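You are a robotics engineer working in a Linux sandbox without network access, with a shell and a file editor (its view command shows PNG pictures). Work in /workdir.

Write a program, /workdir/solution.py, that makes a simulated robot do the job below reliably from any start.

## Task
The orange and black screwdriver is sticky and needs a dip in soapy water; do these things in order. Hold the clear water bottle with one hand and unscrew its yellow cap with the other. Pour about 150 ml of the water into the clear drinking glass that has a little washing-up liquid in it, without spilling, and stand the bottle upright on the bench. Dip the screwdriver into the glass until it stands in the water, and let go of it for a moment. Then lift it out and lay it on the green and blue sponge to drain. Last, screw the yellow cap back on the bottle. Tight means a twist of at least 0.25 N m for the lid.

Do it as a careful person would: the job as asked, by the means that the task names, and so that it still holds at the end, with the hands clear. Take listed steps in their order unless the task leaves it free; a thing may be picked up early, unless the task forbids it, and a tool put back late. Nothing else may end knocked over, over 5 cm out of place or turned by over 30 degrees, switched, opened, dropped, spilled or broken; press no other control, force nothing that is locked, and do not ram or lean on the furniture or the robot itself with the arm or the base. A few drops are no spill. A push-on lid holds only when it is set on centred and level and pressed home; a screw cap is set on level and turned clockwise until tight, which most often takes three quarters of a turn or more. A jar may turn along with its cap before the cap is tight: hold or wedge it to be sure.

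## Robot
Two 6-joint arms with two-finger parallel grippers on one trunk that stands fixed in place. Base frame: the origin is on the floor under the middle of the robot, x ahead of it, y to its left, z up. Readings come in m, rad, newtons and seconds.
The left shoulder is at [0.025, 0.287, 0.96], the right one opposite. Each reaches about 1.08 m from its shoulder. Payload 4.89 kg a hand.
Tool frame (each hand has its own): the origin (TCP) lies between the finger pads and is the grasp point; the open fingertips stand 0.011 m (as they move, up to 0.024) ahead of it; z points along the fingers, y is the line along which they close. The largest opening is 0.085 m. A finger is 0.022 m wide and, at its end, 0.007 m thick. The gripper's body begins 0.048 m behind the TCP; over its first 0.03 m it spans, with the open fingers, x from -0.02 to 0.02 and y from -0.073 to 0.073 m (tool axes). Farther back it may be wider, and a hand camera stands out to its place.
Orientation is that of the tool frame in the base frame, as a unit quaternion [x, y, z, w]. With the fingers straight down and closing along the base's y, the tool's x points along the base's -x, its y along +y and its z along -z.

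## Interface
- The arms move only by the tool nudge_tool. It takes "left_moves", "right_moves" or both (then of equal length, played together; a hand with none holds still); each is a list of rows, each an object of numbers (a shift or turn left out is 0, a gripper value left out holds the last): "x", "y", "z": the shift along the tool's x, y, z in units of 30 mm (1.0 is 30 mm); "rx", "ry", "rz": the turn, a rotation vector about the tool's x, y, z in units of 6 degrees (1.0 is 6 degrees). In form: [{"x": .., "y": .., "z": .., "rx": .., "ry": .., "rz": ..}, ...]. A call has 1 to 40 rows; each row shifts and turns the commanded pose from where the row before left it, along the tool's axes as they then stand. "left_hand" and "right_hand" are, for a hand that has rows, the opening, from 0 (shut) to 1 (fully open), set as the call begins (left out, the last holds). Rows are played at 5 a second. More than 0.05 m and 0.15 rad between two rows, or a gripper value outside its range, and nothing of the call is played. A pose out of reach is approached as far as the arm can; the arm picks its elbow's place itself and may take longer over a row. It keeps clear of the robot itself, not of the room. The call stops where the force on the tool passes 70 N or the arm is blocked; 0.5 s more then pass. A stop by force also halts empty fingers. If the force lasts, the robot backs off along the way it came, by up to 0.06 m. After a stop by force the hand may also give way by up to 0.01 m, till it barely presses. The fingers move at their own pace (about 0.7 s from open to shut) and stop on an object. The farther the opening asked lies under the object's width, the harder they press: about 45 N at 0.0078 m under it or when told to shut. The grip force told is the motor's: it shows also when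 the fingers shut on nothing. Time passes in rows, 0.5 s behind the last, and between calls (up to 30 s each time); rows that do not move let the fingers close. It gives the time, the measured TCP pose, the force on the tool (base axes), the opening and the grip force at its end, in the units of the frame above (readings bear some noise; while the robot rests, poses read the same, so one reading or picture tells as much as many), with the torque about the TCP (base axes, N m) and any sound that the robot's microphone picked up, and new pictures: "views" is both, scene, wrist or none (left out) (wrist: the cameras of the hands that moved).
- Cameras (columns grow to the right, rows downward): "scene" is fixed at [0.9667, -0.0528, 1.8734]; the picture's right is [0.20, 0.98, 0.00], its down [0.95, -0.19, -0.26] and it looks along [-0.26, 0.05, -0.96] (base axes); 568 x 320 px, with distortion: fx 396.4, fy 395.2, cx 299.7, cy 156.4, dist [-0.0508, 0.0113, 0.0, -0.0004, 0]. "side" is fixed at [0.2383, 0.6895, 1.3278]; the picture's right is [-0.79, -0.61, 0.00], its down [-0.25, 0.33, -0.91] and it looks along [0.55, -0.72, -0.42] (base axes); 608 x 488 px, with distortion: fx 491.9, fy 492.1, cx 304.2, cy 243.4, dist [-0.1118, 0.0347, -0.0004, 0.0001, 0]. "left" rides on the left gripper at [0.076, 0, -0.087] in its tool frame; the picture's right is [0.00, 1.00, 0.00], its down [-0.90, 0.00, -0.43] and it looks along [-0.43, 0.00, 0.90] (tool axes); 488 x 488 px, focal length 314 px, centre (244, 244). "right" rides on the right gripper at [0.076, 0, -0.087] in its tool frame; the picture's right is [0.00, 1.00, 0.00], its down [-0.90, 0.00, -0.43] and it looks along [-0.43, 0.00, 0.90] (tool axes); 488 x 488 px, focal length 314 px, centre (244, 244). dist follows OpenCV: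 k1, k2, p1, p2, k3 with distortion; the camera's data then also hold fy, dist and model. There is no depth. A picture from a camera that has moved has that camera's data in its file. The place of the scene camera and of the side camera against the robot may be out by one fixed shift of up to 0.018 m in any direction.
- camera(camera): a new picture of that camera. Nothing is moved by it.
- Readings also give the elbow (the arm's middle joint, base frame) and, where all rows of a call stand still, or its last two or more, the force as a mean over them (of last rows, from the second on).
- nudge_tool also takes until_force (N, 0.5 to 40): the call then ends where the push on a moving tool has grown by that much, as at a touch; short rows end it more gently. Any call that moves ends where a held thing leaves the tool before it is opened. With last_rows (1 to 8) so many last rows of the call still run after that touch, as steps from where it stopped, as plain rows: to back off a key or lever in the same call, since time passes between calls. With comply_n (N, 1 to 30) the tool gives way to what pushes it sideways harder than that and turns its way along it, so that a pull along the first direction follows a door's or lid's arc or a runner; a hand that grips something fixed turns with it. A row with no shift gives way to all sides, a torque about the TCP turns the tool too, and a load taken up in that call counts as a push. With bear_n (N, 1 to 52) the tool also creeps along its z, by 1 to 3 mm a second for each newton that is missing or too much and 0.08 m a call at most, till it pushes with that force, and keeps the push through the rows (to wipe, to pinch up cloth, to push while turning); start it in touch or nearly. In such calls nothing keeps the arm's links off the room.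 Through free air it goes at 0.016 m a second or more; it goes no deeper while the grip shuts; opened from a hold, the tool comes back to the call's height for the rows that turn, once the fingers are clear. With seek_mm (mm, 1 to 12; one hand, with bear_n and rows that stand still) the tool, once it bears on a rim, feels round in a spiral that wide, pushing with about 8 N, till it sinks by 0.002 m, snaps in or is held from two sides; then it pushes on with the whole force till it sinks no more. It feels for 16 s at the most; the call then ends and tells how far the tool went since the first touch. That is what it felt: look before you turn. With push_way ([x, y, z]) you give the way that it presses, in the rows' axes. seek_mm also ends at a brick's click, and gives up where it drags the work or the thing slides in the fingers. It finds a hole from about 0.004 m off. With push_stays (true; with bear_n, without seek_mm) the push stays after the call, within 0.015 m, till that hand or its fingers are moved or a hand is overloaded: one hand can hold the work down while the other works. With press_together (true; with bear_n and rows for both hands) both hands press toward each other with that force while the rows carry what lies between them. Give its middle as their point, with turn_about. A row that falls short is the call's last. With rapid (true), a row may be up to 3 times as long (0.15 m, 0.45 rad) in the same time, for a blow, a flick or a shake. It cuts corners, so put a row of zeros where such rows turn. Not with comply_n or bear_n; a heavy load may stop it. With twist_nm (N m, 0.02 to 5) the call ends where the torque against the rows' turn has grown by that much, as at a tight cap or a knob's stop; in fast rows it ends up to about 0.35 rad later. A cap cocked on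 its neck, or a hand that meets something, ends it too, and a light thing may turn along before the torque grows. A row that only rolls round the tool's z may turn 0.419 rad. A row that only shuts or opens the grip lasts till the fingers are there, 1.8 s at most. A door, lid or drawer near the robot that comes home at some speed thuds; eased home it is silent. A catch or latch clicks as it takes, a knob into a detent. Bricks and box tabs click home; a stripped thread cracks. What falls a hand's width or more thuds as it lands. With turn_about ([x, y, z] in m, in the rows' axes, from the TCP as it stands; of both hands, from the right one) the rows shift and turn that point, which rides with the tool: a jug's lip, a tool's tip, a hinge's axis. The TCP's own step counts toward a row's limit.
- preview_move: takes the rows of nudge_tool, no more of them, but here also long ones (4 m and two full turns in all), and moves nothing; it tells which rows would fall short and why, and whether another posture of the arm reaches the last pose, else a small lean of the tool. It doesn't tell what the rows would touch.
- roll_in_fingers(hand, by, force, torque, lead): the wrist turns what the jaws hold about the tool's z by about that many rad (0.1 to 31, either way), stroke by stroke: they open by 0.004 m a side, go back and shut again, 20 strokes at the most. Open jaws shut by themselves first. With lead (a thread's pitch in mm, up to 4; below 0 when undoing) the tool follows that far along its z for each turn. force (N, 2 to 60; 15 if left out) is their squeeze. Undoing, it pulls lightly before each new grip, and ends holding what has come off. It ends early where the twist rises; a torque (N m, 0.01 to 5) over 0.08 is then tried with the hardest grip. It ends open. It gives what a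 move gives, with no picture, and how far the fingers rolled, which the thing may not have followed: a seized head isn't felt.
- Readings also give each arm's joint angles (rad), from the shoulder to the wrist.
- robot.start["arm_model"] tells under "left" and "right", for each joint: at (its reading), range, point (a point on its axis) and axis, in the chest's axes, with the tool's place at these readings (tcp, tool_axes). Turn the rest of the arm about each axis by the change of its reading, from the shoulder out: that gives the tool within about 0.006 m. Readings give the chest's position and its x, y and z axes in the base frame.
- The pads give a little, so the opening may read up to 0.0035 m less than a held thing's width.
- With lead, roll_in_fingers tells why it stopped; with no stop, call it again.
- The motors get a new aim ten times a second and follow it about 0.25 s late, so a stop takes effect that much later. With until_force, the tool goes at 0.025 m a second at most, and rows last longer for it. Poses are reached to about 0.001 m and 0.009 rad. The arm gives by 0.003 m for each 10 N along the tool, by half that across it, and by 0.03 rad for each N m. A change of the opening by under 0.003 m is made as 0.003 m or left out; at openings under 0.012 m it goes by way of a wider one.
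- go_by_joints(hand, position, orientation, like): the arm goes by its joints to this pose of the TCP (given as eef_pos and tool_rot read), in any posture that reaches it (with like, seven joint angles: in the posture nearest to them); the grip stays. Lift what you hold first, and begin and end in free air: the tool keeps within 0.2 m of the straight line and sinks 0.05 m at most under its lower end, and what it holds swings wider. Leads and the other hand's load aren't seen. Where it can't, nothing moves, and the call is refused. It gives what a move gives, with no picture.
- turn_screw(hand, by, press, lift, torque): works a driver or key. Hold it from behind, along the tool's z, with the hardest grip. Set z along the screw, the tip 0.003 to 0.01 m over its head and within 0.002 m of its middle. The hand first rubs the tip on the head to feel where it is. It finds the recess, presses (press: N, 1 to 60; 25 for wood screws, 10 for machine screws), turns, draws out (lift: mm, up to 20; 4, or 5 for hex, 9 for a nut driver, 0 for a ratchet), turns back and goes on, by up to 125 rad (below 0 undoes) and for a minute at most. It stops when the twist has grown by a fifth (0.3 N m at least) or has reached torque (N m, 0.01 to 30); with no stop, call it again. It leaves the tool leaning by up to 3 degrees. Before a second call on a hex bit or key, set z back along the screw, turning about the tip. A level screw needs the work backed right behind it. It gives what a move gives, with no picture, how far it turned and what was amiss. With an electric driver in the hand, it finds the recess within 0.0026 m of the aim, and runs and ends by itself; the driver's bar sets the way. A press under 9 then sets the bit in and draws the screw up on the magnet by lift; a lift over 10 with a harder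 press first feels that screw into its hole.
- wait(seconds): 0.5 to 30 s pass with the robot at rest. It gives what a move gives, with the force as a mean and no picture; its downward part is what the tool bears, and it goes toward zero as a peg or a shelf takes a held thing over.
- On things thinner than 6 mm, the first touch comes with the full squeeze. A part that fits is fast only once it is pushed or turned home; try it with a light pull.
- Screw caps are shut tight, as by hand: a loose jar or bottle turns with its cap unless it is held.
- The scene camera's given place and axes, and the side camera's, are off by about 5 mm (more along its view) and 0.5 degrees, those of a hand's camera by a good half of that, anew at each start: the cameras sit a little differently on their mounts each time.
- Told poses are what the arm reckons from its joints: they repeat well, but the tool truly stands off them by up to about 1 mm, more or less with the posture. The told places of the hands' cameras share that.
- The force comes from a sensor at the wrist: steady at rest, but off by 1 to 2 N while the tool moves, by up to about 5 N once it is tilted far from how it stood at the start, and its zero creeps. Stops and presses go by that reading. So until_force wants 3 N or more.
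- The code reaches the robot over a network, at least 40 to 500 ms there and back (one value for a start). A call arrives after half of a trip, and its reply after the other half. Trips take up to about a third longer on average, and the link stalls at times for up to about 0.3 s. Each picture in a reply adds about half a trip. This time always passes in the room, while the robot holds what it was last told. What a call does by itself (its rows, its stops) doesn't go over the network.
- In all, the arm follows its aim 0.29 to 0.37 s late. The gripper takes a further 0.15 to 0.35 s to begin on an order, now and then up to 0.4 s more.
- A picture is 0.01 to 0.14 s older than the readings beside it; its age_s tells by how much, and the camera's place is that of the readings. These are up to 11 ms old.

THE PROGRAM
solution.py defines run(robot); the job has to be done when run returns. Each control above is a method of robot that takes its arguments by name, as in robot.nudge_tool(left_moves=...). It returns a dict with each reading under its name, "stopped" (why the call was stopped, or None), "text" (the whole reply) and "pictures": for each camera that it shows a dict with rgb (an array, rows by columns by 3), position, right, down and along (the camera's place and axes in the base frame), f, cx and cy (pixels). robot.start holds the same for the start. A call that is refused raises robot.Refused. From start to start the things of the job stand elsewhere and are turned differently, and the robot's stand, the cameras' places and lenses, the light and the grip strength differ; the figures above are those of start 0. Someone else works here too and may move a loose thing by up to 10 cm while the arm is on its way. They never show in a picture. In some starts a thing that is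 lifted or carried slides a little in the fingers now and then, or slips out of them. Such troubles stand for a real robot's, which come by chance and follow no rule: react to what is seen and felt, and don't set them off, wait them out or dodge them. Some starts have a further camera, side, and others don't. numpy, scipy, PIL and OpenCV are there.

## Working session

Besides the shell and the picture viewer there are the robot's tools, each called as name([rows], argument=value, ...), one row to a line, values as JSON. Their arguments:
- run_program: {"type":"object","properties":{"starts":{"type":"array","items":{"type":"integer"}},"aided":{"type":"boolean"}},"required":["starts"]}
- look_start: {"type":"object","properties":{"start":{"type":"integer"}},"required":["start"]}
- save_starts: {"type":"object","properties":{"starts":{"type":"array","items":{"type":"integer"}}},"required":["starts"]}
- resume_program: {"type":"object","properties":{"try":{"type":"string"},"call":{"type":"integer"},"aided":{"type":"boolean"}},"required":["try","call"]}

Start 0 reads:
t: 0.0
left_eef_pos: [0.5393, 0.1542, 1.1684]
left_tool_rot: [0.002, 1.0, 0.001, 0.003]
left_wrist_force: [0.0, 0.0, 0.0]
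left_ft_torque: [0.0, 0.0, 0.0]
left_grip_width: 0.0851
left_finger_force: 0.0
left_joint angles: [0.26, 0.093, 0.0, 1.41, 1.506, 1.574, 0.257]
left_elbow: [0.0961, 0.4031, 1.383]
right_eef_pos: [0.5206, -0.2059, 1.1857]
right_tool_rot: [-0.002, 1.0, 0.001, 0.0]
right_wrist_force: [0.0, 0.0, 0.0]
right_ft_torque: [0.0, 0.0, 0.0]
right_grip_width: 0.0851
right_finger_force: 0.1
right_joint angles: [0.168, 0.0, 0.0, 1.461, 1.461, 1.569, 0.164]
right_elbow: [0.0588, -0.4129, 1.385]
chest position: [-0.0002, -0.0, 0.9601]
chest axes: [[1.0, 0.0, 0.0], [0.0, 1.0, 0.0], [0.0, 0.0, 1.0]]
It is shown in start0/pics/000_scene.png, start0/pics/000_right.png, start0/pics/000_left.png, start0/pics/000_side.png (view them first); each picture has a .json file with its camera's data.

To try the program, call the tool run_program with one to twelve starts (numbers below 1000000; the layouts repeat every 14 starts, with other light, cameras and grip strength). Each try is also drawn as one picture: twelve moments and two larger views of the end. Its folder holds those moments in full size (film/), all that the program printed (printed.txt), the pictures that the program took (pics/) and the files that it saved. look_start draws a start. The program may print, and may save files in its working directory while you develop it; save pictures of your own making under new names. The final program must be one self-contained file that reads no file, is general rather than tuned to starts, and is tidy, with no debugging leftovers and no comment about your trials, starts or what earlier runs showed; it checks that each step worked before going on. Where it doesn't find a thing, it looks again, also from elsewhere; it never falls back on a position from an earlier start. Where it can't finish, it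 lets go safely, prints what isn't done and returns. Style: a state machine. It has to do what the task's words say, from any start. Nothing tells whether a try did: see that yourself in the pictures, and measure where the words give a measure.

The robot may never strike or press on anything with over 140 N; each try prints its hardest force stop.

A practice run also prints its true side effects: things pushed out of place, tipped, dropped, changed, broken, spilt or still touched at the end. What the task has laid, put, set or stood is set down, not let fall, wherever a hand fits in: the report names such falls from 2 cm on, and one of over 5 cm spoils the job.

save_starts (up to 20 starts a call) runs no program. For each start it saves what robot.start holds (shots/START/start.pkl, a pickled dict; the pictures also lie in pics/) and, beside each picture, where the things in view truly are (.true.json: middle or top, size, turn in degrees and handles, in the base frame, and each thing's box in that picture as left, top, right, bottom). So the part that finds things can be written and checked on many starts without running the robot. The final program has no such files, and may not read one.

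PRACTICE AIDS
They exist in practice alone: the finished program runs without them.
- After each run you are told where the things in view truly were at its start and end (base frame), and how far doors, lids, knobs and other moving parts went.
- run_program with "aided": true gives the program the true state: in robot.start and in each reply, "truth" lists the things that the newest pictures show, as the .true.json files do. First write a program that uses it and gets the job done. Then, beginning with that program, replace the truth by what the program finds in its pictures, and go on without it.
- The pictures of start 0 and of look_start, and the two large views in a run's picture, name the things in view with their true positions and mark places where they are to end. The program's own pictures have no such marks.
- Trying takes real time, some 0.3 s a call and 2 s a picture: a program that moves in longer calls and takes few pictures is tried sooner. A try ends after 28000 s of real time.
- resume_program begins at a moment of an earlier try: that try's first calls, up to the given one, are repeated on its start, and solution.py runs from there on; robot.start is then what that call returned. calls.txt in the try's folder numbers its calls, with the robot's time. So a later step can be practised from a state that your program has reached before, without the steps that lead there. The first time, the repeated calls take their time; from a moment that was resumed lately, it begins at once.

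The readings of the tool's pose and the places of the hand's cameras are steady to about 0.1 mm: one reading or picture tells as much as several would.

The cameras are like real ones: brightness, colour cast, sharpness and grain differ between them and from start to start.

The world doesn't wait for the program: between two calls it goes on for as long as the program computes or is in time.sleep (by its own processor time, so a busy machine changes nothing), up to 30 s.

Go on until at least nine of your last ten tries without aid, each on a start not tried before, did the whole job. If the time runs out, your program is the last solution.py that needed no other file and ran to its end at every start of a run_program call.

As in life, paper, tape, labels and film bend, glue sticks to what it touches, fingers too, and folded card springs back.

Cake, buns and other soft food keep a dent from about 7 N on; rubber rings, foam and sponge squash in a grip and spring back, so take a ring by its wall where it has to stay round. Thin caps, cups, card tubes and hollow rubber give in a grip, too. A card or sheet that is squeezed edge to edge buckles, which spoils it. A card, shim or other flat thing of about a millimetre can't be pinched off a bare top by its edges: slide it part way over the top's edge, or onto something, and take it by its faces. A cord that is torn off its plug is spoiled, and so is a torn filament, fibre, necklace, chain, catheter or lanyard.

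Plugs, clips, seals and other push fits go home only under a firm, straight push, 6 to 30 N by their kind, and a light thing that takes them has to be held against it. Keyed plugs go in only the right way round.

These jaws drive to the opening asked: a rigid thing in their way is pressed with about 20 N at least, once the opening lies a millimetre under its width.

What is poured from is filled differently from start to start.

```bash
cd /workdir; ls -laR . | head -50; cat start0/pics/*.json; nproc; free -g; python3 -c "import cv2, scipy, numpy; print(cv2.__version__, scipy.__version__, numpy.__version__)"; python3 --version; pip list 2>/dev/null
```

```text
.:
total 16
drwxr-xr-x  4 agent agent 4096 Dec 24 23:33 .
drwxr-xr-x 22 root  root  4096 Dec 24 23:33 ..
drwxr-xr-x  2 agent agent 4096 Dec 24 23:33 pics
drwxr-xr-x  3 agent agent 4096 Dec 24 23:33 start0

./pics:
total 8
drwxr-xr-x 2 agent agent 4096 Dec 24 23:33 .
drwxr-xr-x 4 agent agent 4096 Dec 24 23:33 ..

./start0:
total 12
drwxr-xr-x 3 agent agent 4096 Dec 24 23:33 .
drwxr-xr-x 4 agent agent 4096 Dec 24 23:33 ..
drwxr-xr-x 2 agent agent 4096 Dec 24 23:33 pics

./start0/pics:
total 1404
drwxr-xr-x 2 agent agent   4096 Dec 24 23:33 .
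drwxr-xr-x 3 agent agent   4096 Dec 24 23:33 ..
-rw-r--r-- 1 agent agent    196 Jan  1  1970 000_left.json
-rw-r--r-- 1 agent agent 345107 Jan  1  1970 000_left.png
-rw-r--r-- 1 agent agent    193 Jan  1  1970 000_right.json
-rw-r--r-- 1 agent agent 321873 Jan  1  1970 000_right.png
-rw-r--r-- 1 agent agent    274 Jan  1  1970 000_scene.json
-rw-r--r-- 1 agent agent 274304 Jan  1  1970 000_scene.png
-rw-r--r-- 1 agent agent    277 Jan  1  1970 000_side.json
-rw-r--r-- 1 agent agent 463883 Jan  1  1970 000_side.png
{"position": [0.4628, 0.1543, 1.2558], "right": [0.0039, 1.0, 0.0009], "down": [0.9001, -0.0039, 0.4355], "along": [0.4355, -0.0009, -0.9001], "f": 313.5, "cx": 244.0, "cy": 244.0, "age_s": 0.016}{"position": [0.443, -0.206, 1.273], "right": [-0.0028, 1.0, 0.0014], "down": [0.9024, 0.0019, 0.4307], "along": [0.4307, 0.0024, -0.9025], "f": 313.5, "cx": 244.0, "cy": 244.0, "age_s": 0.045}{"position": [0.9667, -0.0528, 1.8734], "right": [0.1981, 0.9802, 0.0], "down": [0.9457, -0.1912, -0.2629], "along": [-0.2576, 0.0521, -0.9648], "f": 396.4, "cx": 299.7, "cy": 156.4, "fy": 395.2, "dist": [-0.0508, 0.0113, 0.0, -0.0004, 0], "model": "radial", "age_s": 0.067}{"position": [0.2383, 0.6895, 1.3278], "right": [-0.7926, -0.6097, 0.0], "down": [-0.2544, 0.3307, -0.9088], "along": [0.5541, -0.7203, -0.4173], "f": 491.9, "cx": 304.2, "cy": 243.4, "fy": 492.1, "dist": [-0.1118, 0.0347, -0.0004, 0.0001, 0], "model": "radial", "age_s": 0.07}2
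               total        used        free      shared  buff/cache   available
Mem:               3           0           3           0           0           3
Swap:              0           0           0
4.12.0 1.16.1 2.3.5
Python 3.13.15
```

View /workdir/start0/pics/000_scene.png

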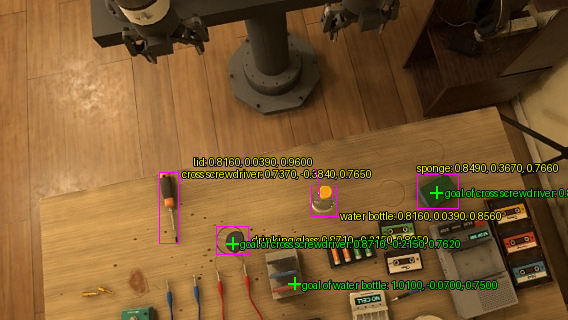

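View /workdir/start0/pics/000_right.png

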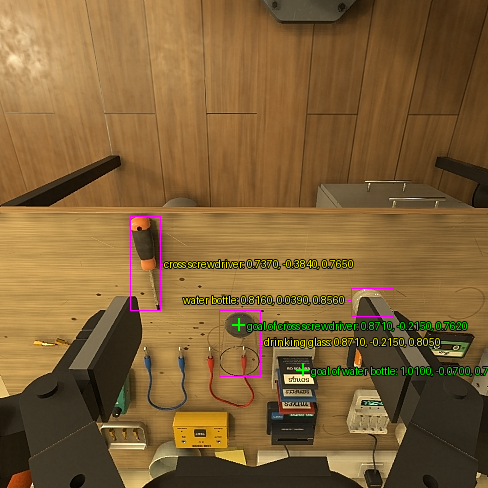

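View /workdir/start0/pics/000_left.png

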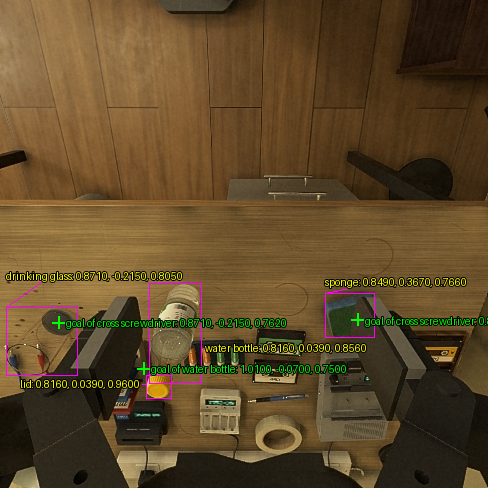

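View /workdir/start0/pics/000_side.png

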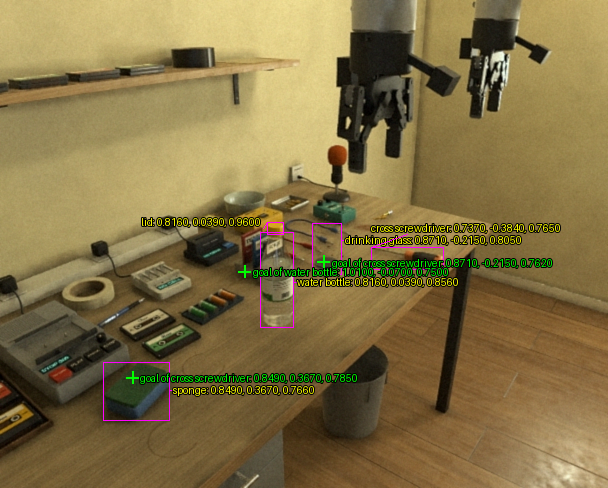

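save_starts(starts=[0,1,2,3,4,5,6,7,8,9,10,11,12,13,14,15,16,17,18,19])

```text
shots/0: start.pkl, pics/000_scene.true.json, pics/000_right.true.json, pics/000_left.true.json, pics/000_side.true.json
shots/1: start.pkl, pics/000_scene.true.json, pics/000_right.true.json, pics/000_left.true.json, pics/000_side.true.json
shots/2: start.pkl, pics/000_scene.true.json, pics/000_right.true.json, pics/000_left.true.json, pics/000_side.true.json
shots/3: start.pkl, pics/000_scene.true.json, pics/000_right.true.json, pics/000_left.true.json, pics/000_side.true.json
shots/4: start.pkl, pics/000_scene.true.json, pics/000_right.true.json, pics/000_left.true.json, pics/000_side.true.json
shots/5: start.pkl, pics/000_scene.true.json, pics/000_right.true.json, pics/000_left.true.json, pics/000_side.true.json
shots/6: start.pkl, pics/000_scene.true.json, pics/000_right.true.json, pics/000_left.true.json, pics/000_side.true.json
shots/7: start.pkl, pics/000_scene.true.json, pics/000_right.true.json, pics/000_left.true.json, pics/000_side.true.json
shots/8: start.pkl, pics/000_scene.true.json, pics/000_right.true.json, pics/000_left.true.json, pics/000_side.true.json
shots/9: start.pkl, pics/000_scene.true.json, pics/000_right.true.json, pics/000_left.true.json, pics/000_side.true.json
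shots/10: start.pkl, pics/000_scene.true.json, pics/000_right.true.json, pics/000_left.true.json, pics/000_side.true.json
shots/11: start.pkl, pics/000_scene.true.json, pics/000_right.true.json, pics/000_left.true.json, pics/000_side.true.json
shots/12: start.pkl, pics/000_scene.true.json, pics/000_right.true.json, pics/000_left.true.json, pics/000_side.true.json
shots/13: start.pkl, pics/000_scene.true.json, pics/000_right.true.json, pics/000_left.true.json, pics/000_side.true.json
shots/14: start.pkl, pics/000_scene.true.json, pics/000_right.true.json, pics/000_left.true.json, pics/000_side.true.json
shots/15: start.pkl, pics/000_scene.true.json, pics/000_right.true.json, pics/000_left.true.json, pics/000_side.true.json
shots/16: start.pkl, pics/000_scene.true.json, pics/000_right.true.json, pics/000_left.true.json, pics/000_side.true.json
shots/17: start.pkl, pics/000_scene.true.json, pics/000_right.true.json, pics/000_left.true.json, pics/000_side.true.json
shots/18: start.pkl, pics/000_scene.true.json, pics/000_right.true.json, pics/000_left.true.json, pics/000_side.true.json
shots/19: start.pkl, pics/000_scene.true.json, pics/000_right.true.json, pics/000_left.true.json, pics/000_side.true.json
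```

```bash
cd /workdir; ls shots/0 shots/0/pics; cat shots/0/pics/000_scene.true.json; echo; python3 -c "
import pickle
s=pickle.load(open('shots/0/start.pkl','rb'))
for k,v in s.items():
    if k=='pictures':
        for c,p in v.items(): print(c,{a:(b if a!='rgb' else b.shape) for a,b in p.items()})
    else: print(k,repr(v))
"
```

```text
shots/0:
pics
start.pkl

shots/0/pics:
000_left.json
000_left.png
000_left.true.json
000_right.json
000_right.png
000_right.true.json
000_scene.json
000_scene.png
000_scene.true.json
000_side.json
000_side.png
000_side.true.json
{"time_s": 0.0, "things": [{"name": "water bottle", "centre": [0.816, 0.039, 0.856], "size": [0.064, 0.064, 0.213], "yaw": 134.0, "tilt": 0, "foot_top_z": [0.75, 0.963], "box": [311, 185, 336, 216]}, {"name": "drinking glass", "centre": [0.871, -0.215, 0.805], "size": [0.072, 0.07, 0.11], "yaw": -4.0, "tilt": 0, "foot_top_z": [0.75, 0.86], "box": [216, 226, 248, 254]}, {"name": "repair bench top", "top": [1.01, -0.07, 0.75], "size": [0.7, 1.34], "yaw": 0.0}, {"name": "cross screwdriver", "centre": [0.737, -0.384, 0.765], "size": [0.204, 0.034, 0.031], "yaw": 3.0, "tilt": 0, "foot_top_z": [0.75, 0.781], "handles": [[0.681, -0.387, 0.765]], "box": [159, 172, 178, 243]}, {"name": "sponge", "centre": [0.849, 0.367, 0.766], "corners": [[0.865, 0.418, 0.753], [0.808, 0.402, 0.753], [0.833, 0.316, 0.767], [0.89, 0.332, 0.753]], "top_z": 0.782, "box": [417, 174, 458, 208]}, {"name": "lid", "centre": [0.816, 0.039, 0.96], "size": [0.032, 0.032, 0.013], "yaw": 134.0, "tilt": 0, "foot_top_z": [0.953, 0.966], "box": [319, 185, 332, 199]}]}
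stopped None
text 't: 0.0\nleft_eef_pos: [0.5393, 0.1542, 1.1684]\nleft_tool_rot: [0.002, 1.0, 0.001, 0.003]\nleft_wrist_force: [0.0, 0.0, 0.0]\nleft_ft_torque: [0.0, 0.0, 0.0]\nleft_grip_width: 0.0851\nleft_finger_force: 0.0\nleft_joint angles: [0.26, 0.093, 0.0, 1.41, 1.506, 1.574, 0.257]\nleft_elbow: [0.0961, 0.4031, 1.383]\nright_eef_pos: [0.5206, -0.2059, 1.1857]\nright_tool_rot: [-0.002, 1.0, 0.001, 0.0]\nright_wrist_force: [0.0, 0.0, 0.0]\nright_ft_torque: [0.0, 0.0, 0.0]\nright_grip_width: 0.0851\nright_finger_force: 0.1\nright_joint angles: [0.168, 0.0, 0.0, 1.461, 1.461, 1.569, 0.164]\nright_elbow: [0.0588, -0.4129, 1.385]\nchest position: [-0.0002, -0.0, 0.9601]\nchest axes: [[1.0, 0.0, 0.0], [0.0, 1.0, 0.0], [0.0, 0.0, 1.0]]'
t 0.0
left_eef_pos [0.5393, 0.1542, 1.1684]
left_tool_rot [0.002, 1.0, 0.001, 0.003]
left_wrist_force [0.0, 0.0, 0.0]
left_ft_torque [0.0, 0.0, 0.0]
left_grip_width 0.0851
left_finger_force 0.0
left_joint angles [0.26, 0.093, 0.0, 1.41, 1.506, 1.574, 0.257]
left_elbow [0.0961, 0.4031, 1.383]
right_eef_pos [0.5206, -0.2059, 1.1857]
right_tool_rot [-0.002, 1.0, 0.001, 0.0]
right_wrist_force [0.0, 0.0, 0.0]
right_ft_torque [0.0, 0.0, 0.0]
right_grip_width 0.0851
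right_finger_force 0.1
right_joint angles [0.168, 0.0, 0.0, 1.461, 1.461, 1.569, 0.164]
right_elbow [0.0588, -0.4129, 1.385]
chest position [-0.0002, -0.0, 0.9601]
chest axes [[1.0, 0.0, 0.0], [0.0, 1.0, 0.0], [0.0, 0.0, 1.0]]
scene {'position': array([ 0.9667, -0.0528,  1.8734]), 'right': array([0.1981, 0.9802, 0.    ]), 'down': array([ 0.9457, -0.1912, -0.2629]), 'along': array([-0.2576,  0.0521, -0.9648]), 'f': 396.4, 'cx': 299.7, 'cy': 156.4, 'fy': 395.2, 'dist': array([-0.0508,  0.0113,  0.    , -0.0004,  0.    ]), 'model': 'radial', 'age_s': 0.067, 'rgb': (320, 568, 3)}
right {'position': array([ 0.443, -0.206,  1.273]), 'right': array([-0.0028,  1.    ,  0.0014]), 'down': array([0.9024, 0.0019, 0.4307]), 'along': array([ 0.4307,  0.0024, -0.9025]), 'f': 313.5, 'cx': 244.0, 'cy': 244.0, 'age_s': 0.045, 'rgb': (488, 488, 3)}
left {'position': array([0.4628, 0.1543, 1.2558]), 'right': array([3.9e-03, 1.0e+00, 9.0e-04]), 'down': array([ 0.9001, -0.0039,  0.4355]), 'along': array([ 4.355e-01, -9.000e-04, -9.001e-01]), 'f': 313.5, 'cx': 244.0, 'cy': 244.0, 'age_s': 0.016, 'rgb': (488, 488, 3)}
side {'position': array([0.2383, 0.6895, 1.3278]), 'right': array([-0.7926, -0.6097,  0.    ]), 'down': array([-0.2544,  0.3307, -0.9088]), 'along': array([ 0.5541, -0.7203, -0.4173]), 'f': 491.9, 'cx': 304.2, 'cy': 243.4, 'fy': 492.1, 'dist': array([-1.118e-01,  3.470e-02, -4.000e-04,  1.000e-04,  0.000e+00]), 'model': 'radial', 'age_s': 0.07, 'rgb': (488, 608, 3)}
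arm_model {'left': {'at': [0.2604, 0.09268, 0.0, 1.40953, 1.50692, 1.57341, 0.25674], 'range': [[-2.96706, 2.96706], [-1.65806, 1.95477], [0.0, 0.0], [0.03491, 2.86234], [-1.15192, 4.76475], [-2.96706, 2.96706], [-3.05433, 3.05433]], 'point': [[0.06, 0.42, 0.0], [0.0245, 0.2867, 0.0], [0.0245, 0.2867, 0.0], [0.0962, 0.4031, 0.4232], [0.4741, 0.3024, 0.45], [0.4414, 0.1797, 0.45], [0.5386, 0.1541, 0.3505]], 'axis': [[0.0, 0.0, -1.0], [0.2575, 0.9663, 0.0], [0.0, 0.0, 0.0], [0.2575, 0.9663, 0.0], [-0.2575, -0.9663, 0.0], [0.9663, -0.2575, 0.0047], [-0.0052, -0.0014, 1.0]], 'slides': [False, False, False, False, False, False, False], 'tcp': [0.5393, 0.1543, 0.2084], 'tool_axes': [[-1.0, 0.0038, -0.0052], [0.0038, 1.0, 0.0014], [0.0052, 0.0014, -1.0]]}, 'right': {'at': [0.1672, 0.00017, 0.0, 1.46119, 1.46136, 1.56888, 0.16441], 'range': [[-2.96706, 2.96706], [-1.65806, 1.95477], [0.0, 0.0], [0.03491, 2.86234], [-1.15192, 4.76475], [-2.96706, 2.96706], [-3.05433, 3.05433]], 'point': [[0.06, -0.42, 0.0], [0.037, -0.2839, 0.0], [0.037, -0.2839, 0.0], [0.0589, -0.4131, 0.425], [0.4432, -0.3483, 0.4677], [0.4221, -0.223, 0.4677], [0.5206, -0.2062, 0.3677]], 'axis': [[0.0, 0.0, 1.0], [-0.1664, 0.9861, 0.0], [0.0, 0.0, 0.0], [-0.1664, 0.9861, 0.0], [0.1664, -0.9861, 0.0], [-0.9861, -0.1664, 0.0002], [-0.0005, 0.0019, -1.0]], 'slides': [False, False, False, False, False, False, False], 'tcp': [0.5205, -0.2059, 0.2257], 'tool_axes': [[-1.0, -0.0028, 0.0005], [-0.0028, 1.0, 0.0019], [-0.0005, 0.0019, -1.0]]}}
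```

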